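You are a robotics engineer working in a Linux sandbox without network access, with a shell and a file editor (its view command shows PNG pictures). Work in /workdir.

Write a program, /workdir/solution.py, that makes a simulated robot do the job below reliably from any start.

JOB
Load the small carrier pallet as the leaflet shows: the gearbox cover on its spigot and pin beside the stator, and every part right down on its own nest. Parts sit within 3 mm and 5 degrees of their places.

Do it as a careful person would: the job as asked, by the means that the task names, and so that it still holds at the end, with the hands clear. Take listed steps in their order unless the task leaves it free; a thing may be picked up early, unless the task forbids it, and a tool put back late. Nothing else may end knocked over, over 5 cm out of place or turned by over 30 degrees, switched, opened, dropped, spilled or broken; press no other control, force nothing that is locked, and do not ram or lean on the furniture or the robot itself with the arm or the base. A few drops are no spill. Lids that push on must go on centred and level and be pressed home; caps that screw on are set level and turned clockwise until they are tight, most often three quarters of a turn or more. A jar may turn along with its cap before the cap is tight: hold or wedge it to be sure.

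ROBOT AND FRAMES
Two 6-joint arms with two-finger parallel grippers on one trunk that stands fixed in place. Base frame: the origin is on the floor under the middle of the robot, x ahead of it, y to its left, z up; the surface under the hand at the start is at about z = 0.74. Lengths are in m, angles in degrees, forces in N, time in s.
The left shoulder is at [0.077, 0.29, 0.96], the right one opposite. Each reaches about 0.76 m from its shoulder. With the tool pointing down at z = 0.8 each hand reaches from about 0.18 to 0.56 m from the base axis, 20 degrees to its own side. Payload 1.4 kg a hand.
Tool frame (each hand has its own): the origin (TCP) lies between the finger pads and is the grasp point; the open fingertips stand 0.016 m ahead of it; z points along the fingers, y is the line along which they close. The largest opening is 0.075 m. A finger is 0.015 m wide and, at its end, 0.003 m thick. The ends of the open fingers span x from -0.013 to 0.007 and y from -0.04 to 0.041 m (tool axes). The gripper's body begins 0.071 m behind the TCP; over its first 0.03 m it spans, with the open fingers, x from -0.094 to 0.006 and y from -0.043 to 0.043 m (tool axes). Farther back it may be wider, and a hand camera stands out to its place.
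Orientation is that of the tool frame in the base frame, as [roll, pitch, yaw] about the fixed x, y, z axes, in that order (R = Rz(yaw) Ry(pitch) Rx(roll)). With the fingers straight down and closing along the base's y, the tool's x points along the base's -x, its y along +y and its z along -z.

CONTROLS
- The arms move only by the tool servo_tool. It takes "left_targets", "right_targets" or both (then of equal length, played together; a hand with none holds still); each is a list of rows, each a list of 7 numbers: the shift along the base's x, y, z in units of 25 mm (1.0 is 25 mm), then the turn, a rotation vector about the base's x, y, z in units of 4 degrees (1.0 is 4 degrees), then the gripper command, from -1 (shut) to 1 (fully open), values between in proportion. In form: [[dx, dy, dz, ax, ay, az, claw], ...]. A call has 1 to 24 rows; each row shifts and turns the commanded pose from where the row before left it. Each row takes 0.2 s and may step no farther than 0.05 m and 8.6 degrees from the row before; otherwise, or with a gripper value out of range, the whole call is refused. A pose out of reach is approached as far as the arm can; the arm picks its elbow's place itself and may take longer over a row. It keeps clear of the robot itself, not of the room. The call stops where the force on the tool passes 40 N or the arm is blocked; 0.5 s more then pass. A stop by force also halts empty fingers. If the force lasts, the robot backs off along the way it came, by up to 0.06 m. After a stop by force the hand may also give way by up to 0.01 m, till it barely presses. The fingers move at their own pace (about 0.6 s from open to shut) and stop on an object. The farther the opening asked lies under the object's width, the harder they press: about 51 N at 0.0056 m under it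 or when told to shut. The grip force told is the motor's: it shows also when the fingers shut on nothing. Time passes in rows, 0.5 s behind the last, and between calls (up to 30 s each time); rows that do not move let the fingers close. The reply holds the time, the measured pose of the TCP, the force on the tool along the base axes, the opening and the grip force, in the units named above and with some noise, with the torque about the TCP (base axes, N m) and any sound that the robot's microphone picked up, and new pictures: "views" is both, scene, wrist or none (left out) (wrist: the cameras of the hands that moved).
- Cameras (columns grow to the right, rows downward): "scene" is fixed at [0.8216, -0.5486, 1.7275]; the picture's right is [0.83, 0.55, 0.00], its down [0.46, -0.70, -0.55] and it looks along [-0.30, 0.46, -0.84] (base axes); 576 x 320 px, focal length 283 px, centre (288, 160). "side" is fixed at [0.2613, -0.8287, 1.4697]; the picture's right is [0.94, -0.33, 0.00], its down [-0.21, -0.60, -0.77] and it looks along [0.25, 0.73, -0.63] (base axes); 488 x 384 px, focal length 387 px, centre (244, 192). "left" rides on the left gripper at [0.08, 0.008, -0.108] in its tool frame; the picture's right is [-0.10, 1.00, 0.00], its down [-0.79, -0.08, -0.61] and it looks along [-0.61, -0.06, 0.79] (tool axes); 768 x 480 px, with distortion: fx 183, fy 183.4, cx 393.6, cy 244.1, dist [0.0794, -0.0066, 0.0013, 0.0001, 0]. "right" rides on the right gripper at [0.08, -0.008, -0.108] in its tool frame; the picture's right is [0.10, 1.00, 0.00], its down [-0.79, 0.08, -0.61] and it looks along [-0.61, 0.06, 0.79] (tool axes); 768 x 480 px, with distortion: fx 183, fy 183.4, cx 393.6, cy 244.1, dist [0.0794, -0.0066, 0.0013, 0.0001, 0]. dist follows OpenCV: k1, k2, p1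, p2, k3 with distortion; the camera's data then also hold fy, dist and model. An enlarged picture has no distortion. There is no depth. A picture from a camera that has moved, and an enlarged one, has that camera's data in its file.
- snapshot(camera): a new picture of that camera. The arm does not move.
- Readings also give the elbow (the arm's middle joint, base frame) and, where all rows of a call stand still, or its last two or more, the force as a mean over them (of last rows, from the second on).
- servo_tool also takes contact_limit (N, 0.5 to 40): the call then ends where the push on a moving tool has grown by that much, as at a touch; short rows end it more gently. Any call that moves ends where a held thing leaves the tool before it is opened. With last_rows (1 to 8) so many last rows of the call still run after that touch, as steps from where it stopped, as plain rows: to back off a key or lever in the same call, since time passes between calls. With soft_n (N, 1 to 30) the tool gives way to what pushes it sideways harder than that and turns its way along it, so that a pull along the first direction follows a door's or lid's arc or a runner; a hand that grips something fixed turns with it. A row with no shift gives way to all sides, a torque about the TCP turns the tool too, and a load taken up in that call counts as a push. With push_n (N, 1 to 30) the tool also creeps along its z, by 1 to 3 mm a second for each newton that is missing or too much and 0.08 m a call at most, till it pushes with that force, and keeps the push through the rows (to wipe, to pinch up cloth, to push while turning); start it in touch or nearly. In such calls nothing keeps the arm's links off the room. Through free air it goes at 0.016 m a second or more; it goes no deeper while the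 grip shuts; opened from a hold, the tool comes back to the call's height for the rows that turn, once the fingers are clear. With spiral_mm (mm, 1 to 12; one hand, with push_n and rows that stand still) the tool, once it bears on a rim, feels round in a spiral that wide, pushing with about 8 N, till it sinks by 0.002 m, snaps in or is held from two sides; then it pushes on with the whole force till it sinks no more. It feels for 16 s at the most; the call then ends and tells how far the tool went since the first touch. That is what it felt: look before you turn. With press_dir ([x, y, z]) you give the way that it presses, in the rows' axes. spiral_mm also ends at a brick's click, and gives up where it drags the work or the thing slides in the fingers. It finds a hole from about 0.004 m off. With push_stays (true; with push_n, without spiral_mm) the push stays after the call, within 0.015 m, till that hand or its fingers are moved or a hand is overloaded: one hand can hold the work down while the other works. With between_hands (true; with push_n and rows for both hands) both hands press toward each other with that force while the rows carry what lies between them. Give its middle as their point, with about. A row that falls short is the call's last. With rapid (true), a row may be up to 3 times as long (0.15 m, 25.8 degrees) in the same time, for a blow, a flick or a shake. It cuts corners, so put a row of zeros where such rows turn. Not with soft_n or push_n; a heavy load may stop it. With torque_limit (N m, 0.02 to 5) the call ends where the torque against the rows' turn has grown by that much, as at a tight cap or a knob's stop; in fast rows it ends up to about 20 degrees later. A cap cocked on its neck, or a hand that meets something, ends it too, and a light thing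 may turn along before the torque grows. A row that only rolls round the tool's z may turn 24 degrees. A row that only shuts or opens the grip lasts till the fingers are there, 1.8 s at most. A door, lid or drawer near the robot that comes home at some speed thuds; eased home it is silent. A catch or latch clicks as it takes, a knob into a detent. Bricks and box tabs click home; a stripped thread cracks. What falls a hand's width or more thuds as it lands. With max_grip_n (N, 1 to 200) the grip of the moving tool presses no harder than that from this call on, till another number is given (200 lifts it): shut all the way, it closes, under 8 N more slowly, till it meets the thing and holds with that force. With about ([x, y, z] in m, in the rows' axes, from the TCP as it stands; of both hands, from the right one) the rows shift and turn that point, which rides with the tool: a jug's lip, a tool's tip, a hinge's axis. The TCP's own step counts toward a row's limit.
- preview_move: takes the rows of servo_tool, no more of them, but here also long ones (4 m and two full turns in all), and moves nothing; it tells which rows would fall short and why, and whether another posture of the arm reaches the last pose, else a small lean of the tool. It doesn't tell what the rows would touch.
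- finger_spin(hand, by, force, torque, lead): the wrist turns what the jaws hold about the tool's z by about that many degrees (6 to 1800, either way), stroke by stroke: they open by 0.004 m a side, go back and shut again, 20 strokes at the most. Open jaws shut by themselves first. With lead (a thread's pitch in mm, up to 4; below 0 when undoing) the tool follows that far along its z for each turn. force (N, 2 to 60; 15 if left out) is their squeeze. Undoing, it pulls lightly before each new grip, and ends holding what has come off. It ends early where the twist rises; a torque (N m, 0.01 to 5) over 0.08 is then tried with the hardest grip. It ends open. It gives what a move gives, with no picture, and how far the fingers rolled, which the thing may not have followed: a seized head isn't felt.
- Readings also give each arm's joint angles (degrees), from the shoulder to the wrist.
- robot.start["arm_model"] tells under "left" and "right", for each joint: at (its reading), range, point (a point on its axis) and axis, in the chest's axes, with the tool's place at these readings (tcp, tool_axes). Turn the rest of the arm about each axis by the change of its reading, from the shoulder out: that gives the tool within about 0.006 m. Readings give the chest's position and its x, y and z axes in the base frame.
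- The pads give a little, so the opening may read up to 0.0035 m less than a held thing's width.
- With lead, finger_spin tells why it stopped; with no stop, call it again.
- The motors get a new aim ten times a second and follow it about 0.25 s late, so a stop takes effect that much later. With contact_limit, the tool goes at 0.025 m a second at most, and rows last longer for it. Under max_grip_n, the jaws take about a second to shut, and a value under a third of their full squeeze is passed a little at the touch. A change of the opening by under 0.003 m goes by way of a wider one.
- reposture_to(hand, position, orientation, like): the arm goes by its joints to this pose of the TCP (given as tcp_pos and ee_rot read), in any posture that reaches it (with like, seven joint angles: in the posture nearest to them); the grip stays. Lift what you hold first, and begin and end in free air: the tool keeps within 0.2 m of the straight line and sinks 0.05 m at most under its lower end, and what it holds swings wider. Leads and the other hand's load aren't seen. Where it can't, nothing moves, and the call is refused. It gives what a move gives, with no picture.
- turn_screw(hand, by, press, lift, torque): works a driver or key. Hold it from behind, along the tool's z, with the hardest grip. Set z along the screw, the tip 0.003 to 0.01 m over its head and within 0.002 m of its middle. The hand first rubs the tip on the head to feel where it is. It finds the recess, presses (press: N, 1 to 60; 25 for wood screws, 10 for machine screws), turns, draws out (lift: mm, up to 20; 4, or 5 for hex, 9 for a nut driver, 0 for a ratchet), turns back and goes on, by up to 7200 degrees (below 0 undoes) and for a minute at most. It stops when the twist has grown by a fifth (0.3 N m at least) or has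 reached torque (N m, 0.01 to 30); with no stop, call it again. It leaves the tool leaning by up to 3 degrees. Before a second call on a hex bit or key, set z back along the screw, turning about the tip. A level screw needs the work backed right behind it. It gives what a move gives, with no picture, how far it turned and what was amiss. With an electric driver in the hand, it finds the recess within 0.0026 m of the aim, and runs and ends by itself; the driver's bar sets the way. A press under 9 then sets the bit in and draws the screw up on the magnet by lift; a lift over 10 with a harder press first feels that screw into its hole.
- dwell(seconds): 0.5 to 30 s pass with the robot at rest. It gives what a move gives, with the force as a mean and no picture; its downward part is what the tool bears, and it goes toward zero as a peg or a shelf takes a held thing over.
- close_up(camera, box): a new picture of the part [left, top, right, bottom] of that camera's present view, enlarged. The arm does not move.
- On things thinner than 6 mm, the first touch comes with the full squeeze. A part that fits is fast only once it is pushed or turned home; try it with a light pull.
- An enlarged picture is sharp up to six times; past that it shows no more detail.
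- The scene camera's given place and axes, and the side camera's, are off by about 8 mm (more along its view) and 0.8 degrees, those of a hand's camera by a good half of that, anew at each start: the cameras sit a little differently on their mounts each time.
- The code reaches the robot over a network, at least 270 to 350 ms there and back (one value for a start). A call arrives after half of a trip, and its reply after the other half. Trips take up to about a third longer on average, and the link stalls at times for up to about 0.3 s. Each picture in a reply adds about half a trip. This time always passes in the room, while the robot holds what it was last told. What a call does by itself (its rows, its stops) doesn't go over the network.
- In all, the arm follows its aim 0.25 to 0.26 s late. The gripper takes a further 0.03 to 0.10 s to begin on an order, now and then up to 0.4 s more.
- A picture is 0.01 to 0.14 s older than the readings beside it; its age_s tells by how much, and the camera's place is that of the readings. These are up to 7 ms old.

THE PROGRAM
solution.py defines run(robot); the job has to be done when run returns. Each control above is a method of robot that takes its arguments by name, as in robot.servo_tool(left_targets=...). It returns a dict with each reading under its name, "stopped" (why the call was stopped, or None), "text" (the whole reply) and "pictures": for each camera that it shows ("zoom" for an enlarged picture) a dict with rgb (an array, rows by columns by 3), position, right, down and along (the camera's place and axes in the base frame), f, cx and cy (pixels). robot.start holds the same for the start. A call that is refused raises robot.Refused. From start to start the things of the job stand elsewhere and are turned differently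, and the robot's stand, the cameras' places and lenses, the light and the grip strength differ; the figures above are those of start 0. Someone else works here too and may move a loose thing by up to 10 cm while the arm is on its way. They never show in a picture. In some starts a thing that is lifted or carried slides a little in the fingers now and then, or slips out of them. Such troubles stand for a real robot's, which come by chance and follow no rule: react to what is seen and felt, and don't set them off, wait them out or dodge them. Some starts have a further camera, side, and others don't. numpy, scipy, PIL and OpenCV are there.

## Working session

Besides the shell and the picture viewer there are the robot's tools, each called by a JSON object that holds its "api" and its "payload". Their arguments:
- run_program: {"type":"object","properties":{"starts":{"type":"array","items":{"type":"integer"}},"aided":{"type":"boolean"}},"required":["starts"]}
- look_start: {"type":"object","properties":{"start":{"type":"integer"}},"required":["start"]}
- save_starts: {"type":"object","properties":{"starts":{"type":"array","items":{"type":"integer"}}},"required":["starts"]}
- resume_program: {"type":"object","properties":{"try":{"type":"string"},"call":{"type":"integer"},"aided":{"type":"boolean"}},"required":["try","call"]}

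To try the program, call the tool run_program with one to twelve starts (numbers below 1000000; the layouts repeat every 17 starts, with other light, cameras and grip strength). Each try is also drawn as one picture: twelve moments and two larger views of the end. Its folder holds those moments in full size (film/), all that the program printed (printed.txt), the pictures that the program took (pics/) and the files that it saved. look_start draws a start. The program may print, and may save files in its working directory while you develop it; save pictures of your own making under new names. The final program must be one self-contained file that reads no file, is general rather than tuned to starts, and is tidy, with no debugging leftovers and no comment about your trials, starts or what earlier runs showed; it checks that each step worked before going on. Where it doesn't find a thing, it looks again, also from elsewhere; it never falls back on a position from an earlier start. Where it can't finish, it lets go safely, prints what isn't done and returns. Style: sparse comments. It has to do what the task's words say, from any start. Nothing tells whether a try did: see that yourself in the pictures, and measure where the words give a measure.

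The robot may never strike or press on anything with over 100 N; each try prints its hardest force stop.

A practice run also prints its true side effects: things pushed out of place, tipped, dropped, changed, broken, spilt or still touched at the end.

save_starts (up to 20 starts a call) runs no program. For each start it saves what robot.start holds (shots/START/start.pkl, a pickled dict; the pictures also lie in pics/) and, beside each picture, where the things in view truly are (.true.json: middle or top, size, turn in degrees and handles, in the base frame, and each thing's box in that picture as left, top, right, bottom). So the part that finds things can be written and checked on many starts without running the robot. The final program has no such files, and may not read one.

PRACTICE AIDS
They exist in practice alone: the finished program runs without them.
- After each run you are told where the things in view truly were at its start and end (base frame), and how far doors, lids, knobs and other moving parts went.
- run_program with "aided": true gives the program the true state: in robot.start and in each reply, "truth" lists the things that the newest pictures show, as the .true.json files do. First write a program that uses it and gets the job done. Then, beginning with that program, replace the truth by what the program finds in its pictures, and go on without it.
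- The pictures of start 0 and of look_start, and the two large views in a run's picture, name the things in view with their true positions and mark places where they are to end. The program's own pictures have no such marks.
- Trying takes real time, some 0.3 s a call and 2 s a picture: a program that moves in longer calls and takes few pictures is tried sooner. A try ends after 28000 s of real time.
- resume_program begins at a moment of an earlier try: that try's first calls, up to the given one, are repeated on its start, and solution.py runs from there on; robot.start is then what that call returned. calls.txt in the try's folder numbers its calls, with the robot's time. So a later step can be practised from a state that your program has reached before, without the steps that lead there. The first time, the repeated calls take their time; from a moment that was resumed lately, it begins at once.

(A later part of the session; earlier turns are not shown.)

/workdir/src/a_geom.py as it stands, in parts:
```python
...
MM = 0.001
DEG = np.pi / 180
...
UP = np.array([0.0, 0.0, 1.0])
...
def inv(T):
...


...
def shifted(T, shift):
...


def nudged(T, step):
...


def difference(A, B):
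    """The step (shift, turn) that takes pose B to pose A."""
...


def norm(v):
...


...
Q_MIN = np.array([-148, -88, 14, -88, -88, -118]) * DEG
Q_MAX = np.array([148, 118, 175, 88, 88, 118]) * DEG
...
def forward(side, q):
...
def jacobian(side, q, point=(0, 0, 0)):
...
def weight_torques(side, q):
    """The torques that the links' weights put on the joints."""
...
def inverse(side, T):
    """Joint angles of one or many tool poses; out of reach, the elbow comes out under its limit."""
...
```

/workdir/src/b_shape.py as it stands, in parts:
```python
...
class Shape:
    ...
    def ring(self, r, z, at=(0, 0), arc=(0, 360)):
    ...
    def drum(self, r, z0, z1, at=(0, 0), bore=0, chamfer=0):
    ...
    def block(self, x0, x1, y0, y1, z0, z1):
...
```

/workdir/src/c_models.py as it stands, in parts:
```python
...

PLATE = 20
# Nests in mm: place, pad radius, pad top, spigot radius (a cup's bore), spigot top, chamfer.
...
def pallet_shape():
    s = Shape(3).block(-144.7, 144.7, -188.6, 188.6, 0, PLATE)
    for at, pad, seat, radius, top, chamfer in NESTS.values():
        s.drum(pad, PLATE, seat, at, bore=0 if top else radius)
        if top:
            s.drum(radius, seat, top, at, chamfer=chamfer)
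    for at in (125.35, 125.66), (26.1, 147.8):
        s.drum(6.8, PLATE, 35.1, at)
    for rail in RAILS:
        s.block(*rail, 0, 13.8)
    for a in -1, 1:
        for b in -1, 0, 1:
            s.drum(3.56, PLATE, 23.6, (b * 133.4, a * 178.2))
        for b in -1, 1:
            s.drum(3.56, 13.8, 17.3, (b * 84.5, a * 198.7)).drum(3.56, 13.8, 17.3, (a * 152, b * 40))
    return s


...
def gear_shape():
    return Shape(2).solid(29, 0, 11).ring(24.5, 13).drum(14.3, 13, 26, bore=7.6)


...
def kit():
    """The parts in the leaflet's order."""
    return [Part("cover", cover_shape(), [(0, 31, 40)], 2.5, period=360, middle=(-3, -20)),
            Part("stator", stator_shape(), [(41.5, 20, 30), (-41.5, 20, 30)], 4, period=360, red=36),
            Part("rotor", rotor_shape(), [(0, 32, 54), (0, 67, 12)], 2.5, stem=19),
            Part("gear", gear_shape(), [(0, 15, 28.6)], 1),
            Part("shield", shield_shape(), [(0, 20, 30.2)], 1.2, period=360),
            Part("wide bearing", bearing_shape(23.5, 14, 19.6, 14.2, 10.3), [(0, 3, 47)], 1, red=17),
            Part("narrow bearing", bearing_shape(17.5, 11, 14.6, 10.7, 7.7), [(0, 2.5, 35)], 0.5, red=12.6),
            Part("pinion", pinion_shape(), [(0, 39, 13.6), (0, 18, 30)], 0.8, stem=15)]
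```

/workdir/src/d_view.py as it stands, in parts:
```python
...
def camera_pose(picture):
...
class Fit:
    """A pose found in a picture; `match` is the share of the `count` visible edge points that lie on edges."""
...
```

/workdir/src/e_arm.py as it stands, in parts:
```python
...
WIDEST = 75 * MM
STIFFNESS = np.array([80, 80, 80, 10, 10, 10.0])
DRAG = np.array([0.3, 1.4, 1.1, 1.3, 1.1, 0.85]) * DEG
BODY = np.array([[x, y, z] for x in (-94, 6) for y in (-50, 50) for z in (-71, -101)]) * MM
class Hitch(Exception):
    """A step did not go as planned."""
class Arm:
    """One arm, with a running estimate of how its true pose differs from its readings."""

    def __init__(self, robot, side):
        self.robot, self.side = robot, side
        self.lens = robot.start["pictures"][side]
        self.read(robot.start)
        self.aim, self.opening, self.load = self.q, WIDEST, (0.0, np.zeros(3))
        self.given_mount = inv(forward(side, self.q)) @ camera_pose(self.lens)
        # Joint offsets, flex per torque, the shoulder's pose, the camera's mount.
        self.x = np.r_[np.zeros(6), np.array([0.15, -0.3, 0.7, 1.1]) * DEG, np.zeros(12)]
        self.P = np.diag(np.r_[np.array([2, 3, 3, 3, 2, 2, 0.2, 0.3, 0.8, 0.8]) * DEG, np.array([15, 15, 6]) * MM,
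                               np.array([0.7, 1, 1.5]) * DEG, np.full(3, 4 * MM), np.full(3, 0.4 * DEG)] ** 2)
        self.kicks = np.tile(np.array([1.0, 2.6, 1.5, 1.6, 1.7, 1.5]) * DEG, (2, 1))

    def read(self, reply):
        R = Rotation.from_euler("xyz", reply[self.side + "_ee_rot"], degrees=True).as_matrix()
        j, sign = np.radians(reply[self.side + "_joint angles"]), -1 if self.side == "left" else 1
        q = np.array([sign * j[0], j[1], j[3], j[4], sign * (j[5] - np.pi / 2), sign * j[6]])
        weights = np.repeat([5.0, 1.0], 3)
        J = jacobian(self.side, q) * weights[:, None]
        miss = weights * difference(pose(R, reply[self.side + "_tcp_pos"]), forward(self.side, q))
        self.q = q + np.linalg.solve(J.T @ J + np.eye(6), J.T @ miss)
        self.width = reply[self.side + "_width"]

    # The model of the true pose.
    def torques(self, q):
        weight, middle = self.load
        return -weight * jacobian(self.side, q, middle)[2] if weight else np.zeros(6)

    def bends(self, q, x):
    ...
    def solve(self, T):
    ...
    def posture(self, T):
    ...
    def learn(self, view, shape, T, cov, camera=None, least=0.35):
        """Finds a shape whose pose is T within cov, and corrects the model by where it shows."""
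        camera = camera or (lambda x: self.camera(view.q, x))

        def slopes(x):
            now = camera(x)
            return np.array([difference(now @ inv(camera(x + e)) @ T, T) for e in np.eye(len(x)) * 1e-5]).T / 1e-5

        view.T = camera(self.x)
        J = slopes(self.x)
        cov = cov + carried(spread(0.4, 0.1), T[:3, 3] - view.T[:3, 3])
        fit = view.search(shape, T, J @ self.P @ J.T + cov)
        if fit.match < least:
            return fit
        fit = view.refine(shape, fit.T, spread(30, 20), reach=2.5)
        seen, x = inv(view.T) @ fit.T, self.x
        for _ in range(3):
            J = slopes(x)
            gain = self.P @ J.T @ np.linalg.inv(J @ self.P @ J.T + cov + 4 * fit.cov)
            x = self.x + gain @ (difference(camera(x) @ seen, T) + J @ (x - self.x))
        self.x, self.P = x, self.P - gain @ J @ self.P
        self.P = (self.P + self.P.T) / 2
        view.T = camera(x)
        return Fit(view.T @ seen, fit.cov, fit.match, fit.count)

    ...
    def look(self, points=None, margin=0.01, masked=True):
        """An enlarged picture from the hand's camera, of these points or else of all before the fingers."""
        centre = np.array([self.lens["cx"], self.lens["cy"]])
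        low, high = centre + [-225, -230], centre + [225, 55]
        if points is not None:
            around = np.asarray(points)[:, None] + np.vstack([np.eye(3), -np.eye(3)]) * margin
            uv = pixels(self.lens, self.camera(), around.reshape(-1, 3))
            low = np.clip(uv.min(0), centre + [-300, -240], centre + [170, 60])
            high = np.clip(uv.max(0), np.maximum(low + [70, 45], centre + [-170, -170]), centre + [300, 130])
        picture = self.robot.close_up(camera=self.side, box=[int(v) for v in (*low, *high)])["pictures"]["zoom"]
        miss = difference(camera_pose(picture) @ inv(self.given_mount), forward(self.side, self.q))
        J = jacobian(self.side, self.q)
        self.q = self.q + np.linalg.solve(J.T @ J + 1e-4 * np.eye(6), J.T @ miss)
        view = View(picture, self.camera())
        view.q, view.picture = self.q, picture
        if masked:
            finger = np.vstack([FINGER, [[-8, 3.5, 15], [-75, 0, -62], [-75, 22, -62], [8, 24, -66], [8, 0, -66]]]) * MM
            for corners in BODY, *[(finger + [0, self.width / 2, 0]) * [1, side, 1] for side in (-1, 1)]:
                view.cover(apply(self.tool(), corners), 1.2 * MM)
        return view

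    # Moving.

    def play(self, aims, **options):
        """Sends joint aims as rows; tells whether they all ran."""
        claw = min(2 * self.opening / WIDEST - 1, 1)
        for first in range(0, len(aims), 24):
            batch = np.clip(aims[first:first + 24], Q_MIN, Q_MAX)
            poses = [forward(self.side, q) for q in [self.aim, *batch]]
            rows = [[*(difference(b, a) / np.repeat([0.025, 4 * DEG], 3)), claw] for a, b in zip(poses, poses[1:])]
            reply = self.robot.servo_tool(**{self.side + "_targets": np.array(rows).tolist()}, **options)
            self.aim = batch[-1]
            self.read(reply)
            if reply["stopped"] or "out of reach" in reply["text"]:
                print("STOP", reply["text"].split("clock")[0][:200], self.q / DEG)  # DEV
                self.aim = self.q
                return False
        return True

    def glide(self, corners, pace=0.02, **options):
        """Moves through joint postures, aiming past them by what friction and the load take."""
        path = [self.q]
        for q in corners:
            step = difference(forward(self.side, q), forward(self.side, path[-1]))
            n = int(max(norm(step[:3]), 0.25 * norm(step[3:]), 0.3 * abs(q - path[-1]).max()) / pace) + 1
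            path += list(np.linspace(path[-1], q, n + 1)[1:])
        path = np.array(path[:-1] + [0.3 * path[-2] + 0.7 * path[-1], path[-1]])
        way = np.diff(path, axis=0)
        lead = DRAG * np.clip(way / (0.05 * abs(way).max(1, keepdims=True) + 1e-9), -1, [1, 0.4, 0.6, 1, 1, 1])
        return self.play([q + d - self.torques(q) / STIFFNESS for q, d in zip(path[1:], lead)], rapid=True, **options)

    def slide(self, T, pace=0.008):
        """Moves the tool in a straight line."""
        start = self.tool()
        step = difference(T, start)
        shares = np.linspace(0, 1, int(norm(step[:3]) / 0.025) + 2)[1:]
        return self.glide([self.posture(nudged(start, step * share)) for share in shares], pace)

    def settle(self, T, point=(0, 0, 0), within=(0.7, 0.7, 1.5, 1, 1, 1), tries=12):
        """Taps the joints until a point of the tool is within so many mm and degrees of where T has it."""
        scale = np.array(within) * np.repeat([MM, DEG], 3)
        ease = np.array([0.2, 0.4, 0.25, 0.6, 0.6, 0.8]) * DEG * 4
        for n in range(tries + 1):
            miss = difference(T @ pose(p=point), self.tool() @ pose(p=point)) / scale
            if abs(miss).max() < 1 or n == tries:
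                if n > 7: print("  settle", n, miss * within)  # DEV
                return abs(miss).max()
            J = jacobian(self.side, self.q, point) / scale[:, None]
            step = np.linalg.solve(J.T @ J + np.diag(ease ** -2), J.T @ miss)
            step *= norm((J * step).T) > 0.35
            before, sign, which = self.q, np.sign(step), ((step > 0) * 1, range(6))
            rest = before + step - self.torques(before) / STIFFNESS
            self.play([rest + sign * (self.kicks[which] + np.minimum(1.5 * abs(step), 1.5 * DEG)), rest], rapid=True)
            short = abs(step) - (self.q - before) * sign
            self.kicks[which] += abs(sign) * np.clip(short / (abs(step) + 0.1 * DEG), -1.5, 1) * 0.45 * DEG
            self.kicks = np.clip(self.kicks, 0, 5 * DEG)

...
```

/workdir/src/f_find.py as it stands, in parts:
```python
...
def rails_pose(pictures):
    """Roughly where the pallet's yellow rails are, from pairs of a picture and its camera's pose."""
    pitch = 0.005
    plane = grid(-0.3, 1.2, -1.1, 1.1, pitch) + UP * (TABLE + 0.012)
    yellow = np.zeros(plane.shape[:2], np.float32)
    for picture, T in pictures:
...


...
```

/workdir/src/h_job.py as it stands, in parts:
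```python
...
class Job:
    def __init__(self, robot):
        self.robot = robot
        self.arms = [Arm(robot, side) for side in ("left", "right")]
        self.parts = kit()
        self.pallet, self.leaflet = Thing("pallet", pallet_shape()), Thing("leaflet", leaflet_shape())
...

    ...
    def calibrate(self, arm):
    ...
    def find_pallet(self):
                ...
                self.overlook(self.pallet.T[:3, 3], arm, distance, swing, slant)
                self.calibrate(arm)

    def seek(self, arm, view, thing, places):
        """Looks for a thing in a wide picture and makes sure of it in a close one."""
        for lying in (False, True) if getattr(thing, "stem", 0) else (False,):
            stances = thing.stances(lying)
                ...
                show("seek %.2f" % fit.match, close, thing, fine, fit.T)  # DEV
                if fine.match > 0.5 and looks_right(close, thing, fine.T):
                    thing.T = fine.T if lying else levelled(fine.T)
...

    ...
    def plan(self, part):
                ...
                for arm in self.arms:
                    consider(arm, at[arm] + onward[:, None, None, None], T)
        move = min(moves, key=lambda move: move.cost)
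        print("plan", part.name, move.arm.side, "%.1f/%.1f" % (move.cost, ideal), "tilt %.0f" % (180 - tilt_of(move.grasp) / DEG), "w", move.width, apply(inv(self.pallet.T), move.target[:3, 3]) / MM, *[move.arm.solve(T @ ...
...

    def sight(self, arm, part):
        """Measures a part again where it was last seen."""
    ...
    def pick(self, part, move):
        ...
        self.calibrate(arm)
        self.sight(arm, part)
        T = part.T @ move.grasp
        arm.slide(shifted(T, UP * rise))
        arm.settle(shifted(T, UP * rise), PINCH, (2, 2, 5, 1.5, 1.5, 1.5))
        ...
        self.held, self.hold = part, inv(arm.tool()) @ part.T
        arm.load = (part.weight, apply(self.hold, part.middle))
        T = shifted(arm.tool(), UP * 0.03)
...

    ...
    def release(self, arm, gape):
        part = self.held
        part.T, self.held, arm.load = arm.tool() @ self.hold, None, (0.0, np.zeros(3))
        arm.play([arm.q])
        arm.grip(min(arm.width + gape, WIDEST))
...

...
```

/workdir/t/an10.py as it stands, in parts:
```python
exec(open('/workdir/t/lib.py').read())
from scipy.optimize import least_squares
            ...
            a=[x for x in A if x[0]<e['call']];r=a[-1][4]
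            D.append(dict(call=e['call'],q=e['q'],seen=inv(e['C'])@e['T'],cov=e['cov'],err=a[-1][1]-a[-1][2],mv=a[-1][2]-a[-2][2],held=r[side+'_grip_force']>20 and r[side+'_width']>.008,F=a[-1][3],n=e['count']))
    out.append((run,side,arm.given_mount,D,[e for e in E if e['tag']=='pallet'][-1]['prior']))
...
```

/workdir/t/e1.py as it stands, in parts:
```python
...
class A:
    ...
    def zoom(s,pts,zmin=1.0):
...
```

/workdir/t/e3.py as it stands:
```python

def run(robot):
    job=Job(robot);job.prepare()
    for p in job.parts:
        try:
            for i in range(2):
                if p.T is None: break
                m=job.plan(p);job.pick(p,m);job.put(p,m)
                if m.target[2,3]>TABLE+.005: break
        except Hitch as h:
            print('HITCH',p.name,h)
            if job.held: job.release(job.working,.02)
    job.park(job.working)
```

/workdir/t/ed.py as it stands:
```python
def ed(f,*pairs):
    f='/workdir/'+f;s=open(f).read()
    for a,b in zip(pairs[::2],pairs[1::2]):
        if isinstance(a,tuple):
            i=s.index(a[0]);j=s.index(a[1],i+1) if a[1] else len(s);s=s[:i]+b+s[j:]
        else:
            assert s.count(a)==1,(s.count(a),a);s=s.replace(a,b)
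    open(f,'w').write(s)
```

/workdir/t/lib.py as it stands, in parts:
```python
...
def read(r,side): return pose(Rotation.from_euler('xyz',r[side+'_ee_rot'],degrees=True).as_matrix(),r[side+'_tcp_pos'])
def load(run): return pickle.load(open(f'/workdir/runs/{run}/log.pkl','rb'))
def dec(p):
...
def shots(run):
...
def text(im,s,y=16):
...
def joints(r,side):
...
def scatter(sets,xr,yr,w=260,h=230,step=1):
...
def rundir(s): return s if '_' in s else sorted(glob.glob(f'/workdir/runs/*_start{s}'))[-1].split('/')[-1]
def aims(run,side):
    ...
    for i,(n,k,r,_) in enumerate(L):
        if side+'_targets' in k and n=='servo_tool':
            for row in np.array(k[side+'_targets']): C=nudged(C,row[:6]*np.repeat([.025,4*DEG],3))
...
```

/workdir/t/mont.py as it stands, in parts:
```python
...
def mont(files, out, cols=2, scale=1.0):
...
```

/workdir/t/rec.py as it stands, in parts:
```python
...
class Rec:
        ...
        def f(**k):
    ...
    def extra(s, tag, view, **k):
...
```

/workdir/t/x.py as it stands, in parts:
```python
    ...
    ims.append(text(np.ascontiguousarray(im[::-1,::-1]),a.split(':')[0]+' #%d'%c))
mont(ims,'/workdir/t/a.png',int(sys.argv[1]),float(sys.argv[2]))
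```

```bash
cd /workdir && cat > t/an11.py <<'E'
exec(open('/workdir/t/lib.py').read())
np.set_printoptions(precision=2)
r=rundir(sys.argv[1]);side=sys.argv[2];a,b=map(int,sys.argv[3:5])
L=load(r);C=read(L[0][2],side);prev=None
for i,(n,k,R,_) in enumerate(L):
    if n!='servo_tool': continue
    rows=k.get(side+'_targets',[])
    for row in np.array(rows): C=nudged(C,row[:6]*np.repeat([.025,4*DEG],3))
    if R['stopped']: C=read(R,side)
    if not len(rows): continue
    q=joints(R,side);W=np.r_[R[side+'_force'],R[side+'_moment']];tau=-jacobian(side,q).T@W
    if a<=i<=b: print(i,len(rows),'aim-q',(inverse(side,C)-q)/DEG,'tau/k',tau/STIFFNESS/DEG,'dq',(q-prev)/DEG,'F',W[:3].round(0))
    prev=q
E
python3 t/an11.py 11 right 74 127 | sed 's/  */ /g; s/\[ /[/g'
```

```text
74 9 aim-q [0.38 1.79 1.06 -1.5 -0.73 -0.08] tau/k [0.14 1.09 0.78 2.16 -0.63 -0.03] dq [0.06 2.63 2.94 -6.55 -0.12 -0.07] F [1. -0. 3.]
75 2 aim-q [-0.24 -0.67 -1.23 -0.24 0.74 -0.04] tau/k [-0.21 -0.66 -0.61 -2.77 0.86 -0.34] dq [0.26 1.96 1.29 0.39 -0.46 -0.02] F [-2. 1. -1.]
76 2 aim-q [-0.23 0.29 -0.37 -0.54 0.67 -0.08] tau/k [0.31 -0.49 -0.82 -5.09 -0.44 0.24] dq [0.02 -1.08 -0.13 -0.43 0.08 0.02] F [-4. -0. -0.]
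77 2 aim-q [-0.18 0.28 -0.44 -0.67 0.84 -0.04] tau/k [-0.13 0.21 0.52 3.18 0.56 0.17] dq [-0.04 -0.1 0.17 -0.12 -0.12 -0.01] F [3. -0. -0.]
78 2 aim-q [-0.25 0.18 -0.2 -0.82 0.84 -0.08] tau/k [0.47 0.44 0.53 2.48 -0.8 0.22] dq [0.05 0.02 -0.06 0.03 0.12 0.02] F [2. -1. 1.]
80 7 aim-q [-0.3 1.7 0.78 -1.7 -0.13 -0.19] tau/k [-0.02 0.85 0.17 -1.74 -0.25 -0.09] dq [-0.51 1.76 0.93 -4.08 -0.22 -0.03] F [-2. 0. 3.]
81 2 aim-q [-0.58 -0.94 0.07 -0.6 0.73 -0.1 ] tau/k [-0.21 -0.96 -1.2 -6.46 0.72 0.05] dq [0.52 2.48 -0.12 0.09 0.23 0.04] F [-5. 1. -1.]
82 2 aim-q [0.04 0.02 -0.04 -0.71 0.97 -0.07] tau/k [0.03 -1.77 -2.53 -14.44 -0.08 0.14] dq [-0.53 -0.77 -0.3 0.48 -0. 0.01] F [-11. 1. -1.]
83 2 aim-q [-0.49 0.13 -0.29 -0.43 0.69 -0.03] tau/k [-0.08 -0.75 -1.39 -8.72 0.36 0.08] dq [0.46 -0.04 0.08 -0.09 -0.05 -0.02] F [-7. 1. 0.]
84 2 aim-q [-0.21 0.13 -0.21 -0.51 0.88 -0.14] tau/k [0.37 -0.66 -1.13 -6.93 -0.78 0.71] dq [-0.22 -0.01 -0.01 -0.02 0.08 0.08] F [-5. -0. 0.]
85 2 aim-q [-0.26 0.19 -0.25 -0.7 0.86 0.02] tau/k [-0.35 -0.94 -1.23 -6.84 0.76 0.1 ] dq [0.02 -0.07 0.03 0.21 -0.14 -0.08] F [-5. 1. -1.]
86 2 aim-q [-0.27 0.25 -0.25 -0.73 0.83 -0.06] tau/k [-0.02 -0.27 -0.41 -2.49 0.43 0.11] dq [0.01 -0.06 0.01 -0.02 0.01 0. ] F [-2. 0. 0.]
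87 3 aim-q [-0.33 0.17 -0.17 -0.77 1.04 -0.04] tau/k [-0.48 -0.91 -1.25 -7.18 0.53 0.38] dq [0.06 0.08 -0.08 0.04 -0.21 -0.02] F [-5. 2. -0.]
88 9 aim-q [-0.32 -5.11 -2.76 -0.74 0.16 0.57] tau/k [-0.06 -4.29 -2.72 -6.94 -0.22 0.66] dq [0.02 -0.14 -1.64 3.49 0.19 -0. ] F [-2. 0. -10.]
90 17 aim-q [0.33 -3.29 -2.29 -2.21 1.43 1.52] tau/k [0.64 -3.55 -2.55 -8.54 -1.09 1.73] dq [23.38 -1.54 -6.98 12.27 9.99 15.59] F [-3. -3. -8.]
93 5 aim-q [0.36 -4.05 0.14 -5.51 -0.63 1.2 ] tau/k [-0.29 -1.42 0.78 12.41 0.26 -0.45] dq [0.03 -0.24 1.7 -2.86 -0.08 0.21] F [12. 4. -6.]
94 2 aim-q [-0.61 -1.78 -1.31 -3.53 0.83 0.46] tau/k [-0.84 -1.24 0.43 8.51 2.01 -0.76] dq [0.62 -0.44 0.85 -0.74 -0.51 -0.08] F [8. 4. -5.]
95 2 aim-q [-0.2 -2.19 -0.66 -3.79 0.31 0.39] tau/k [-0.66 -1.96 -0.89 -0.26 1.23 0.01] dq [-0.33 0.05 0.14 -0.47 0.7 -0. ] F [2. 2. -5.]
96 2 aim-q [-0.28 -1.92 -1.19 -3.54 0.93 0.42] tau/k [-0.2 -1.02 0.22 5.86 0.53 -0.18] dq [0.05 -0.32 0.68 -0.41 -0.61 -0.03] F [6. 2. -4.]
97 2 aim-q [-0.3 -2.02 -0.6 -3.57 0.78 0.48] tau/k [-0.22 -1.96 -0.99 -1.19 0.61 0.2 ] dq [0. -0.17 0.01 -0.5 0.04 -0.09] F [1. 1. -5.]
98 2 aim-q [-0.41 -1.99 -0.73 -3.7 0.84 0.41] tau/k [-0.56 -1.58 -0.41 2.53 1.57 -0.07] dq [0.11 -0.06 0.19 -0.03 -0.01 0.29] F [4. 2. -5.]
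99 2 aim-q [-0.35 -1.59 -1.08 -3.35 0.85 0.48] tau/k [-0.57 -1.04 0.34 6.79 1.48 -0.62] dq [-0.03 -0.48 0.51 -0.47 -0.03 -0.07] F [7. 3. -4.]
100 2 aim-q [-0.37 -1.82 -1.8 -3.31 0.81 0.42] tau/k [-0.68 -0.42 0.72 7.44 1.67 -0.46] dq [-0. -0.01 1.22 -0.52 0.01 0. ] F [7. 4. -3.]
101 2 aim-q [-0.36 -1.33 -1.29 -2.97 0.81 0.4 ] tau/k [-0.55 -0.9 0.28 5.62 1.28 -0.43] dq [-0.02 -0.89 0.49 -1.07 0.01 0.01] F [6. 3. -4.]
102 2 aim-q [-0.36 -1.67 -0.92 -3.68 0.84 0.46] tau/k [-0.07 -2.06 -1.5 -5.08 -0.07 0.48] dq [-0.02 0.07 0.19 -0.01 -0.02 -0.02] F [-2. -0. -4.]
103 2 aim-q [-0.34 -2.07 0.62 -3.57 0.78 0.45] tau/k [-0.36 -1.2 -0.08 3.99 0.86 -0.52] dq [-0.04 0.34 -1.4 -0.2 0.04 -0.01] F [4. 2. -4.]
104 2 aim-q [-0.33 -1.73 -0.34 -4.95 0.83 0.46] tau/k [-0.26 -2.02 -1.47 -5.18 0.38 0.81] dq [0.02 0.12 -0.07 2.12 -0. 0. ] F [-2. 0. -4.]
105 2 aim-q [-0.37 -1.71 -0.17 -3.56 0.86 0.42] tau/k [0.36 -0.96 -0.11 2.65 -0.83 0.41] dq [0.05 0.1 -0.5 -0.78 -0.04 -0. ] F [4. 0. -3.]
108 2 aim-q [-0.38 -2.2 -0.23 -3.67 0.7 0.48] tau/k [-0.88 -1.34 0.24 7.23 2.21 -0.86] dq [-0.08 0.96 -0.14 -0.05 0.05 -0.02] F [7. 4. -5.]
109 2 aim-q [-0.35 -2. -0.43 -4.3 0.83 0.44] tau/k [-0.31 -1.14 -0.16 2.96 0.5 -0.15] dq [-0.02 0.06 -0.36 1.21 -0.17 -0.02] F [4. 2. -4.]
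110 2 aim-q [-0.36 -1.89 0.15 -3.62 0.8 0.38] tau/k [-0.21 -0.98 0.16 5.21 0.43 -0.14] dq [-0.02 0.04 -0.95 -0.22 0.02 0.02] F [6. 2. -4.]
111 2 aim-q [-0.36 -1.62 -0.53 -3.42 0.8 0.45] tau/k [0.09 -1.37 -0.37 2.08 -0.17 0.24] dq [-0.01 0.02 0.01 0.21 0.03 -0.02] F [4. 1. -4.]
112 2 aim-q [-0.42 -2.1 0.16 -3.52 0.78 0.4 ] tau/k [-0.4 -0.85 0.33 6.25 1.05 -0.31] dq [0.07 0.49 -0.7 0.13 -0.02 0.02] F [6. 3. -4.]
113 2 aim-q [-0.41 -1.97 -0.4 -3.32 0.78 0.47] tau/k [-0.41 -1.92 -0.99 -1.21 1.23 0.04] dq [-0. 0.1 -0.01 0.29 0.04 -0.04] F [1. 1. -5.]
114 2 aim-q [-0.32 -1.71 -0.43 -3.45 0.86 0.42] tau/k [-0.65 -1.94 -1.02 -1.4 1.38 0.21] dq [-0.05 0.07 0.1 -0.08 -0.03 -0.01] F [1. 2. -5.]
115 2 aim-q [-0.39 -1.89 -0.38 -3.37 0.82 0.43] tau/k [-0.17 -1.81 -1.08 -2.49 0.25 0.31] dq [0.02 0.47 0.04 -0.39 0. -0.02] F [-0. 0. -4.]
116 2 aim-q [-0.35 -1.74 -0.41 -3.4 0.73 0.38] tau/k [-0.2 -1.7 -1.06 -2.85 0.6 0.53] dq [-0.02 0.17 0.07 -0.24 0.09 0.03] F [-0. 0. -4.]
117 2 aim-q [-0.31 -1.84 -0.34 -3.32 0.7 0.44] tau/k [-0.59 -1.69 -0.58 1.46 1.38 -0.25] dq [-0.07 0.39 -0.01 -0.4 -0. -0.03] F [3. 2. -5.]
118 2 aim-q [-0.29 -1.87 -0.33 -3.44 0.65 0.4 ] tau/k [-0.1 -1.98 -1.01 -1.17 0.29 0.46] dq [-0.02 0.02 -0.02 0.09 0.01 0.01] F [1. 0. -5.]
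119 2 aim-q [-0.28 -1.7 -0.91 -2.75 0.73 0.42] tau/k [-0.04 -1.81 -1.25 -4.31 0.24 0.57] dq [-0.01 0.18 0.61 -0.89 -0.08 -0.02] F [-1. -0. -4.]
120 2 aim-q [-0.27 -1.88 -0.39 -3.26 0.7 0.42] tau/k [-0.44 -1.97 -1.01 -1.38 1.15 -0.11] dq [-0.02 -0.05 0.03 0.01 -0. -0.01] F [1. 1. -5.]
121 2 aim-q [-0.28 -1.6 -0.42 -3.44 0.74 0.41] tau/k [-0.45 -0.81 -0.07 1.89 0.88 0.12] dq [0.01 0.03 0.05 -0.12 -0.04 -0. ] F [3. 2. -2.]
122 2 aim-q [-0.35 -1.59 -0.41 -3.39 0.6 0.48] tau/k [-0.1 -0.36 0.35 3.76 0.53 -0.65] dq [0.07 -0.03 0.05 -0.1 0.22 -0.07] F [5. 2. -2.]
125 1 aim-q [-0.34 -0.42 1.1 -1.27 1.12 -0.1 ] tau/k [-0.32 1.91 2.5 13.69 2.24 -1.26] dq [0. -0.06 0.28 -0.06 0. 0.02] F [11. 4. 2.]
126 3 aim-q [-0.44 -0.46 1.19 -1.37 1.22 -0.07] tau/k [0.09 0.17 0.46 3.26 -0.29 0.06] dq [0.09 0.04 -0.09 0.1 -0.09 -0.04] F [3. 0. -0.]
127 11 aim-q [-0.24 -2.24 -1.66 1.83 0.99 -0.16] tau/k [-0.22 -1.71 -1.28 -4.38 1.18 -0.04] dq [-0.15 -1.9 -5.83 8.15 0.09 -0.01] F [-3. -0. -4.]
```

```bash
cd /workdir && cat > t/an12.py <<'E'
exec(open('/workdir/t/lib.py').read())
np.set_printoptions(precision=2)
D=[]
for r in sys.argv[1:]:
  r=rundir(r)
  L=load(r)
  for side in('left','right'):
    C=read(L[0][2],side);prev=joints(L[0][2],side)
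    for i,(n,k,R,_) in enumerate(L):
        if n=='reposture_to': C=read(R,side);prev=joints(R,side)
        if n!='servo_tool': continue
        rows=k.get(side+'_targets',[]);A=[inverse(side,C)]
        for row in np.array(rows): C=nudged(C,row[:6]*np.repeat([.025,4*DEG],3));A.append(inverse(side,C))
        if R['stopped']: C=read(R,side)
        q=joints(R,side)
        if len(rows)>3 and not R['stopped'] and (R[side+'_grip_force']<5 or R[side+'_width']<.003): D.append((A[-1]-q,A[-1]-A[-3],q-prev,weight_torques(side,q)))
        prev=q
E,V,M,G=[np.array(x) for x in zip(*D)];E/=DEG;V/=DEG;M/=DEG
ims=[]
for j in range(6):
    S=[]
    for s in(1,-1):
        k=(s*V[:,j]>0.05)&(s*M[:,j]>.5);S.append((G[k,j] if j in(1,2,3) else V[k,j],E[k,j]))
        X=np.c_[np.ones(k.sum()),G[k,j],np.minimum(abs(V[k,j]),4)];c=np.linalg.lstsq(X,E[k,j],rcond=None)[0];print(j+1,s,k.sum(),c,np.std(E[k,j]-X@c).round(2))
    ims.append(text(scatter(S,[(-8,8),(0,14),(0,8),(-2,2),(-8,8),(-8,8)][j],(-4,4),300,240),'J%d'%(j+1)))
mont(ims,'/workdir/t/a.png',3,1)
E
python3 t/an12.py 010_start3 010_start6 011_start3 011_start4 011_start6 011_start9 012_start11 012_start7
```

```text
1 1 59 [ 0.51  0.   -0.04] 0.27
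1 -1 69 [-0.45  0.    0.01] 0.26
2 1 87 [-0.02  0.14  0.02] 0.47
2 -1 99 [-0.48 -0.13 -0.03] 0.35
3 1 129 [0.15 0.13 0.04] 0.55
3 -1 96 [-1.94  0.08  0.15] 0.94
4 1 74 [ 0.96 -0.06  0.13] 0.55
4 -1 142 [-0.97 -0.28 -0.09] 0.57
5 1 33 [0.73 0.07 0.21] 0.56
5 -1 39 [-0.61  1.29 -0.34] 0.48
6 1 61 [0.33 0.   0.27] 0.58
6 -1 46 [-0.47  0.   -0.25] 0.45
```

View /workdir/t/a.png

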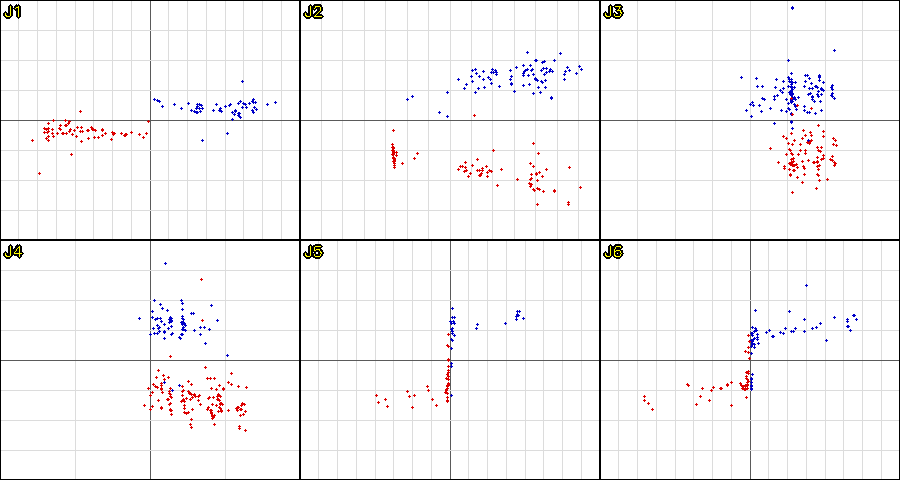

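```bash
cd /workdir && cat > t/v5.py <<'E'
exec(open('/workdir/t/lib.py').read())
ims=[]
for r in ('006_start7','007_start11','007_start12'):
    for s in shots(r):
        if isinstance(s['note'],str) and s['note']==sys.argv[1]:
            p=dec(s['pic']);a=np.degrees(np.arccos(-p['along'][2]));print(r,s['i'],s['cam'],round(a),p['rgb'].shape,round(p['f']))
            ims.append((a,text(np.ascontiguousarray(p['rgb'][::-1,::-1,::-1] if s['cam'] in('left','right') else p['rgb'][...,::-1]),'%s %d'%(r,s['i']))))
ims=[i for a,i in sorted(ims,key=lambda x:-x[0])[:4]]
mont(ims,'/workdir/t/a.png',2,1)
E
python3 t/v5.py 'small gearbox cover' | wc -l
```

```text
24
```

View /workdir/t/a.png

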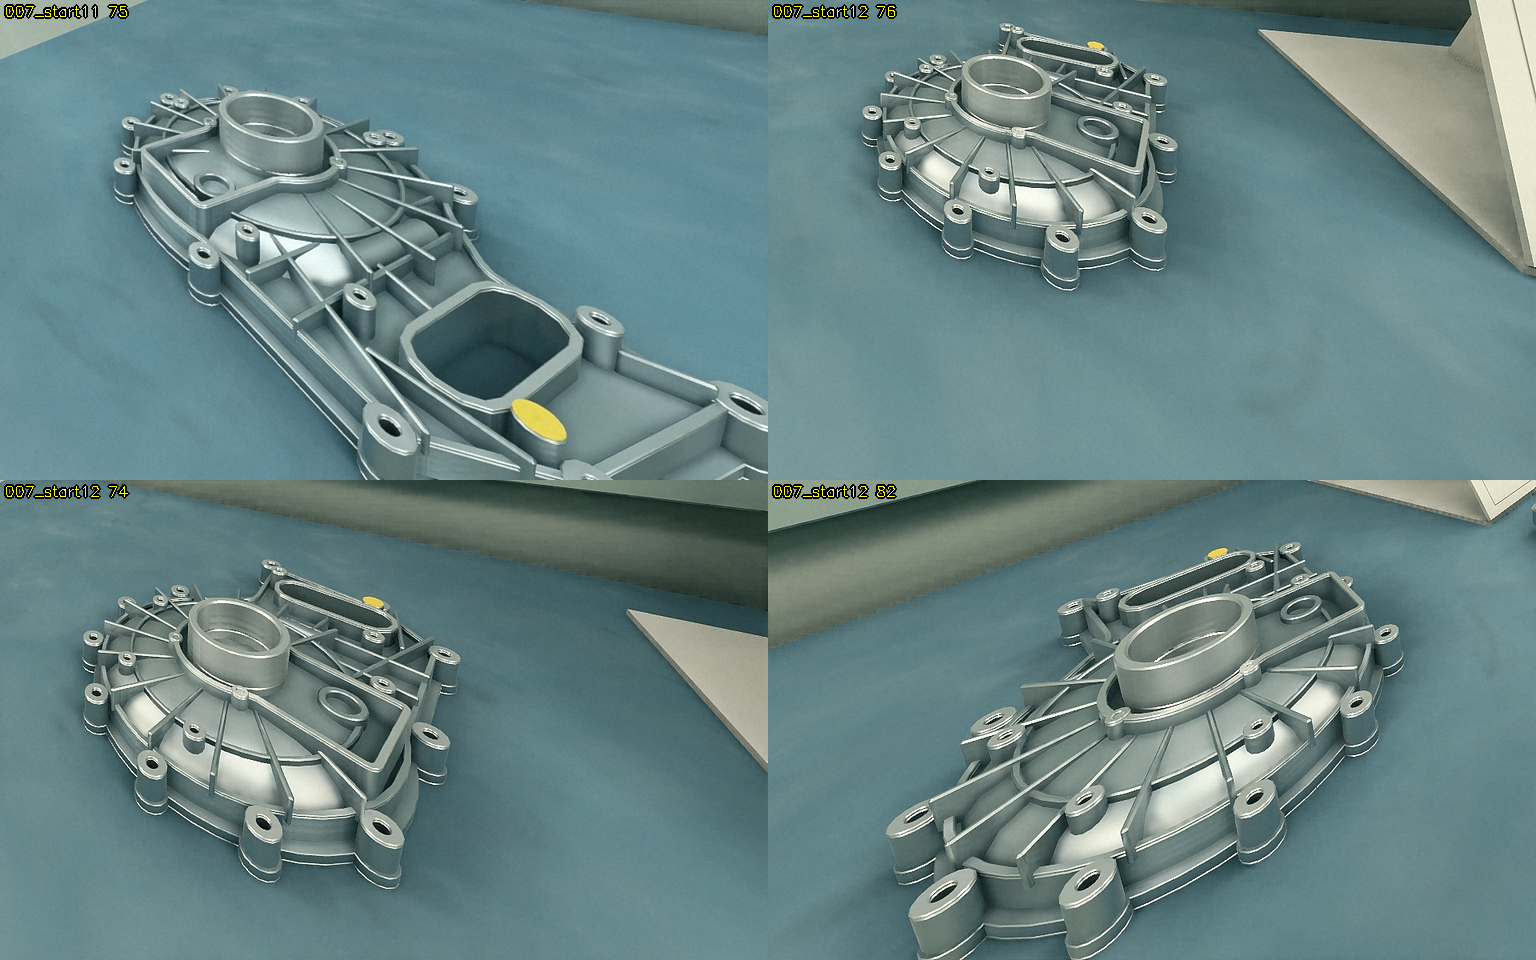

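```bash
cd /workdir && ls runs/002_start0/pics runs/004_start0/pics pics| head -40; cat runs/002_start0/calls.txt | cut -c1-150 | head -20
```

```text
pics:

runs/002_start0/pics:
000_left.json
000_left.png
000_right.json
000_right.png
000_scene.json
000_scene.png
000_side.json
000_side.png
001_zoom.json
001_zoom.png
002_zoom.json
002_zoom.png
003_zoom.json
003_zoom.png
004_zoom.json
004_zoom.png
005_zoom.json
005_zoom.png
006_zoom.json
006_zoom.png
007_zoom.json
007_zoom.png
008_zoom.json
008_zoom.png
009_zoom.json
009_zoom.png
010_zoom.json
010_zoom.png
012_zoom.json
012_zoom.png
013_zoom.json
013_zoom.png

runs/004_start0/pics:
000_left.json
000_left.png
000_right.json
1 0.2 s close_up
2 0.8 s close_up
3 1.3 s close_up
4 2.0 s close_up
5 2.5 s close_up
6 3.0 s close_up
7 3.6 s close_up
8 4.1 s close_up
9 4.7 s close_up
10 5.2 s close_up
11 5.8 s close_up
12 6.3 s close_up
```

```bash
cd /workdir && python3 - <<'E'
exec(open('/workdir/t/lib.py').read())
fs=sorted(glob.glob('runs/002_start0/pics/*zoom.png'))
mont([text(cv2.imread(f),f[-12:]) for f in fs],'t/a.png',5,.25)
E
```

```text
(no output)
```

View /workdir/t/a.png

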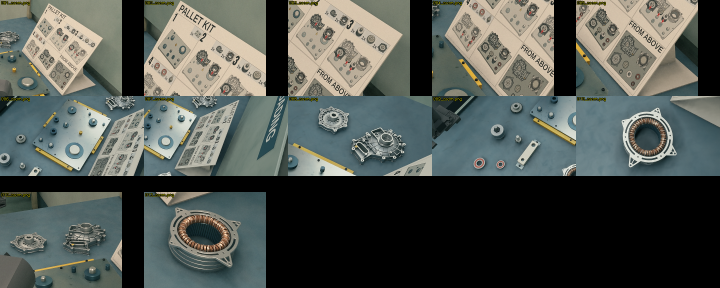

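```bash
cd /workdir && python3 - <<'E'
exec(open('t/ed.py').read())
ed('src/e_arm.py',
('DRAG = np','BODY'),'''DRAG = np.array([0.6, 0.25, 0.65, 1.1, 1.1, 0.8]) * DEG
SAG = np.array([0, 0.25, 0.25, 0, 0, 0]) * DEG
PLAY = 0.18 * DEG
''',
'''    def __init__(self, robot, side):
        self.robot, self.side = robot, side
        self.lens = robot.start["pictures"][side]
        self.read(robot.start)
        self.aim, self.opening, self.load = self.q, WIDEST, (0.0, np.zeros(3))
        self.given_mount = inv(forward(side, self.q)) @ camera_pose(self.lens)
''','''    def __init__(self, robot, side, both):
        self.robot, self.side, self.both = robot, side, both
        self.lens, self.q = robot.start["pictures"][side], np.zeros(6)
        self.read(robot.start)
        self.aim, self.opening, self.load = self.motors, WIDEST, None
        self.given_mount = inv(forward(side, self.motors)) @ camera_pose(self.lens)
''',
'np.array([1.0, 2.6, 1.5, 1.6, 1.7, 1.5]) * DEG','np.array([-0.1, 0.7, 0.3, 0.4, 0.5, 0.6]) * DEG',
'''        self.q = q + np.linalg.solve(J.T @ J + np.eye(6), J.T @ miss)
        self.width = reply[self.side + "_width"]
''','''        self.follow(q + np.linalg.solve(J.T @ J + np.eye(6), J.T @ miss))
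        self.width = reply[self.side + "_width"]

    def follow(self, motors):
        """The first joint has play, so its link trails the motor."""
        self.motors, self.q = motors, np.r_[np.clip(self.q[0], motors[0] - PLAY, motors[0] + PLAY), motors[1:]]
''',
'''        weight, middle = self.load
        return -weight * jacobian(self.side, q, middle)[2] if weight else np.zeros(6)
''','''        """What the load, a force at a point of the tool, puts on the joints."""
        return self.load[0] @ jacobian(self.side, q, self.load[1])[:3] if self.load else np.zeros(6)
''',
'        if fit.match < least:\n            return fit','        if fit.match < least or fit.count < 0.07 * len(shape.points):\n            return Fit(T, cov, 0, fit.count)',
'''forward(self.side, self.q))
        J = jacobian(self.side, self.q)
        self.q = self.q + np.linalg.solve(J.T @ J + 1e-4 * np.eye(6), J.T @ miss)
''','''forward(self.side, self.motors))
        J = jacobian(self.side, self.q)
        self.follow(self.motors + np.linalg.solve(J.T @ J + 1e-4 * np.eye(6), J.T @ miss))
''',
('    # Moving.','    def slide'),'''    # Moving.

    def resting(self, q):
        """The aim at which the joints' springs just carry a posture."""
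        return q - SAG - self.torques(q) / STIFFNESS

    def drag(self, q):
        """How far friction keeps the joints behind their aims."""
        return DRAG + np.array([0, 0.135, 0.135, 0.25, 0.25, 0]) * DEG * abs(weight_torques(self.side, q) + self.torques(q))

    def play(self, aims):
        """Sends joint aims as rows; tells whether they all ran."""
        claw = min(2 * self.opening / WIDEST - 1, 1)
        for first in range(0, len(aims), 24):
            batch = np.clip(aims[first:first + 24], Q_MIN, Q_MAX)
            poses = [forward(self.side, q) for q in [self.aim, *batch]]
            rows = [[*(difference(b, a) / np.repeat([0.025, 4 * DEG], 3)), claw] for a, b in zip(poses, poses[1:])]
            reply = self.robot.servo_tool(**{self.side + "_targets": np.array(rows).tolist()}, rapid=True)
            self.aim = batch[-1]
            self.read(reply)
            stopped = reply["stopped"] or "out of reach" in reply["text"]
            if stopped:
                print("STOP", reply["stopped"], reply["text"][:150].split("clock")[0], self.q / DEG)  # DEV
                for arm in self.both:
                    arm.read(reply)
                    arm.aim = arm.motors
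            if self.load and not self.opening and self.width < 2 * MM:
                raise Hitch("it slipped out of the fingers")
            if stopped:
                return False
        return True

    def glide(self, corners, pace):
        """Moves through joint postures, aiming past them by what friction and the load take."""
        path = [self.q]
        for q in corners:
            step = difference(forward(self.side, q), forward(self.side, path[-1]))
            n = int(max(norm(step[:3]), 0.25 * norm(step[3:]), 0.3 * abs(q - path[-1]).max()) / pace) + 1
            path += list(np.linspace(path[-1], q, n + 1)[1:])
        path = np.array(path[:-1] + [0.3 * path[-2] + 0.7 * path[-1], path[-1]])
        way = np.diff(path, axis=0)
        way = np.clip(way / (0.05 * abs(way).max(1, keepdims=True) + 1e-9), -1, [1, 0.65, 0.75, 1, 1, 1])
        self.P[range(6), range(6)] += (0.07 * DEG) ** 2
        return self.play([self.resting(q) + self.drag(q) * lead for q, lead in zip(path[1:], way)])

''',
'''            rest = before + step - self.torques(before) / STIFFNESS
            self.play([rest + sign * (self.kicks[which] + np.minimum(1.5 * abs(step), 1.5 * DEG)), rest], rapid=True)
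''','''            rest = self.resting(before + step)
            edge = rest + sign * (self.drag(before) + self.kicks[which])
            tap, rest = edge + np.clip(1.5 * step, -1.5 * DEG, 1.5 * DEG), rest + 0.3 * (self.kicks[1] - self.kicks[0])
            tap[0] = rest[0] = edge[0]
            self.play([tap, rest])
            print("      tap", step / DEG, (self.q - before) / DEG, self.kicks[which] / DEG)  # DEV
''',
'''-1.5, 1) * 0.45 * DEG
            self.kicks = np.clip(self.kicks, 0, 5 * DEG)''','''-1.5, 1) * gain
            self.kicks = np.clip(self.kicks, -2.5 * gain, 7 * gain)''',
'''* DEG * 4
''','''* DEG * 4
        gain = np.array([0.15, 0.45, 0.45, 0.45, 0.45, 0.45]) * DEG
''')
ed('src/c_models.py',
('PLATE = 20','RAILS ='),'''PLATE, RAIL = 22.7, 16.5
# Nests in mm: place, pad radius, pad top, spigot radius (a cup's bore), spigot top, chamfer.
NESTS = {"cover": ((68.7, 105.05), 23.8, 37.9, 9.55, 53.4, 3), "stator": ((68.7, -104.9), 47.8, 27.1, 28.4, 38.5, 3),
         "rotor": ((-83, -69.95), 17.9, 41.7, 8.1, 0, 0), "gear": ((-51, 8.1), 15.9, 29.9, 7.43, 46.4, 2),
         "shield": ((-75, 118.1), 25.8, 33.9, 6.9, 46.45, 2), "wide bearing": ((-49.1, -147.9), 14.9, 30, 9.96, 41.45, 2),
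         "narrow bearing": ((-113, -147.95), 11.9, 30.1, 7.46, 39.4, 2), "pinion": ((-114.9, 8.1), 15.9, 37.7, 6.1, 0, 0),
         "pin": ((44.05, 7), 8.7, 38, 2.15, 47.5, 2)}
''',
'PLATE, 35.1, at','PLATE, 37.8, at','s.block(*rail, 0, 13.8)','s.block(*rail, 0, RAIL)','PLATE, 23.6,','PLATE, 26.3,',
's.drum(3.56, 13.8, 17.3, (b * 84.5, a * 198.7)).drum(3.56, 13.8, 17.3,','s.drum(3.56, RAIL, 20, (b * 84.5, a * 198.7)).drum(3.56, RAIL, 20,',
'[(0, 31, 40)]','[(0, 34.5, 40)]','stem=19','stem=17.7','stem=15','stem=13.7',
'.ring(24.5, 13).drum(14.3, 13, 26, bore=7.6)','.ring(25.6, 12.4).drum(15, 12.4, 26, bore=8)','(0, 15, 28.6)','(0, 15, 30)')
ed('src/f_find.py','TABLE + 0.012','TABLE + 0.014')
ed('src/h_job.py','''        self.arms = [Arm(robot, side) for side in ("left", "right")]
''','''        self.arms = []
        self.arms += [Arm(robot, side, self.arms) for side in ("left", "right")]
''',
'arm.load = (part.weight, apply','arm.load = (-UP * part.weight, apply',
'''None, (0.0, np.zeros(3))
        arm.play([arm.q])''','''None, None
        arm.play([arm.motors])''',
'''        self.calibrate(arm)
        self.sight(arm, part)
        T = part.T @ move.grasp
        arm.slide(shifted(T, UP * rise))''','''        self.sight(arm, part)
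        T = part.T @ move.grasp
        arm.slide(shifted(T, UP * rise))''',
'for lying in (False, True) if getattr(thing, "stem", 0) else (False,):','for lying in (False,):',
'''                self.calibrate(arm)

    def seek''','''                self.calibrate(arm)
            self.robot.extra("leaflet", arm.look())  # DEV

    def seek''',
'if fine.match > 0.5 and','if fine.match > 0.53 and')
E
sh t/mk.sh t/e3.py
```

```text
(no output)
```

{"api": "run_program", "payload": {"starts": [12,14], "aided": true}}

```text
start 12: the program ran to its end; ended at 691 s after 415 calls; force stops 0; side effects: none; picture: runs/013_start12/film.png
truly, at the start (base frame, m): small gearbox cover middle [0.766, 0.403, 0.763], turned -13.0 degrees; small wound stator middle [0.647, -0.331, 0.762], turned -16.0 degrees; small end shield middle [0.501, 0.391, 0.756], turned 59.0 degrees; small drive gear middle [0.317, -0.12, 0.753], turned 159.0 degrees; pinion shaft middle [0.443, -0.344, 0.77], turned 83.0 degrees; finished rotor middle [0.548, -0.18, 0.782], turned -91.0 degrees; wide sealed bearing middle [0.469, -0.42, 0.747], turned -128.0 degrees; narrow sealed bearing middle [0.388, -0.457, 0.745], turned -121.0 degrees; small carrier pallet middle [0.57, 0.05, 0.766], turned -90.0 degrees
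truly, at the end (base frame, m): small gearbox cover middle [0.64, 0.133, 0.801], turned -90.0 degrees; small wound stator middle [0.64, -0.054, 0.789], turned -88.0 degrees; small end shield middle [0.496, 0.168, 0.79], turned -91.0 degrees; small drive gear middle [0.518, 0.058, 0.783], turned -171.0 degrees; pinion shaft middle [0.281, -0.01, 0.756], turned 41.0 degrees; finished rotor middle [0.486, -0.02, 0.806], turned -126.0 degrees; wide sealed bearing middle [0.453, -0.513, 0.747], turned -128.0 degrees; narrow sealed bearing middle [0.456, -0.098, 0.775], turned -70.0 degrees
0.5  0.3  0. ] truth [281. -10.] -3 41.0 90
HITCH pinion it is not where it was

start 14: the program ran to its end; ended at 633 s after 370 calls; force stops 0; side effects: none; picture: runs/013_start14/film.png
truly, at the start (base frame, m): small gearbox cover middle [0.617, 0.448, 0.763], turned -93.0 degrees; small wound stator middle [0.726, -0.25, 0.762], turned 116.0 degrees; small end shield middle [0.322, 0.384, 0.756], turned 82.0 degrees; small drive gear middle [0.354, -0.192, 0.753], turned 16.0 degrees; pinion shaft middle [0.292, -0.324, 0.77], turned -59.0 degrees; finished rotor middle [0.587, -0.186, 0.782], turned -171.0 degrees; wide sealed bearing middle [0.297, 0.015, 0.747], turned -100.0 degrees; narrow sealed bearing middle [0.377, -0.292, 0.745], turned -2.0 degrees; small carrier pallet middle [0.57, 0.1, 0.766], turned -90.0 degrees
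truly, at the end (base frame, m): small gearbox cover middle [0.64, 0.183, 0.801], turned -90.0 degrees; small wound stator middle [0.726, -0.251, 0.762], turned 96.0 degrees; small end shield middle [0.322, 0.384, 0.756], turned 82.0 degrees; small drive gear middle [0.518, 0.108, 0.783], turned 52.0 degrees; pinion shaft middle [0.406, 0.084, 0.767], turned -81.0 degrees; finished rotor middle [0.486, 0.03, 0.806], turned -145.0 degrees; wide sealed bearing middle [0.52, -0.048, 0.777], turned -124.0 degrees; narrow sealed bearing middle [0.456, -0.048, 0.775], turned 14.0 degrees
 1.4  -0. ] truth [406.  84.] -10 -81.0 142
HITCH pinion it is not where it was
```

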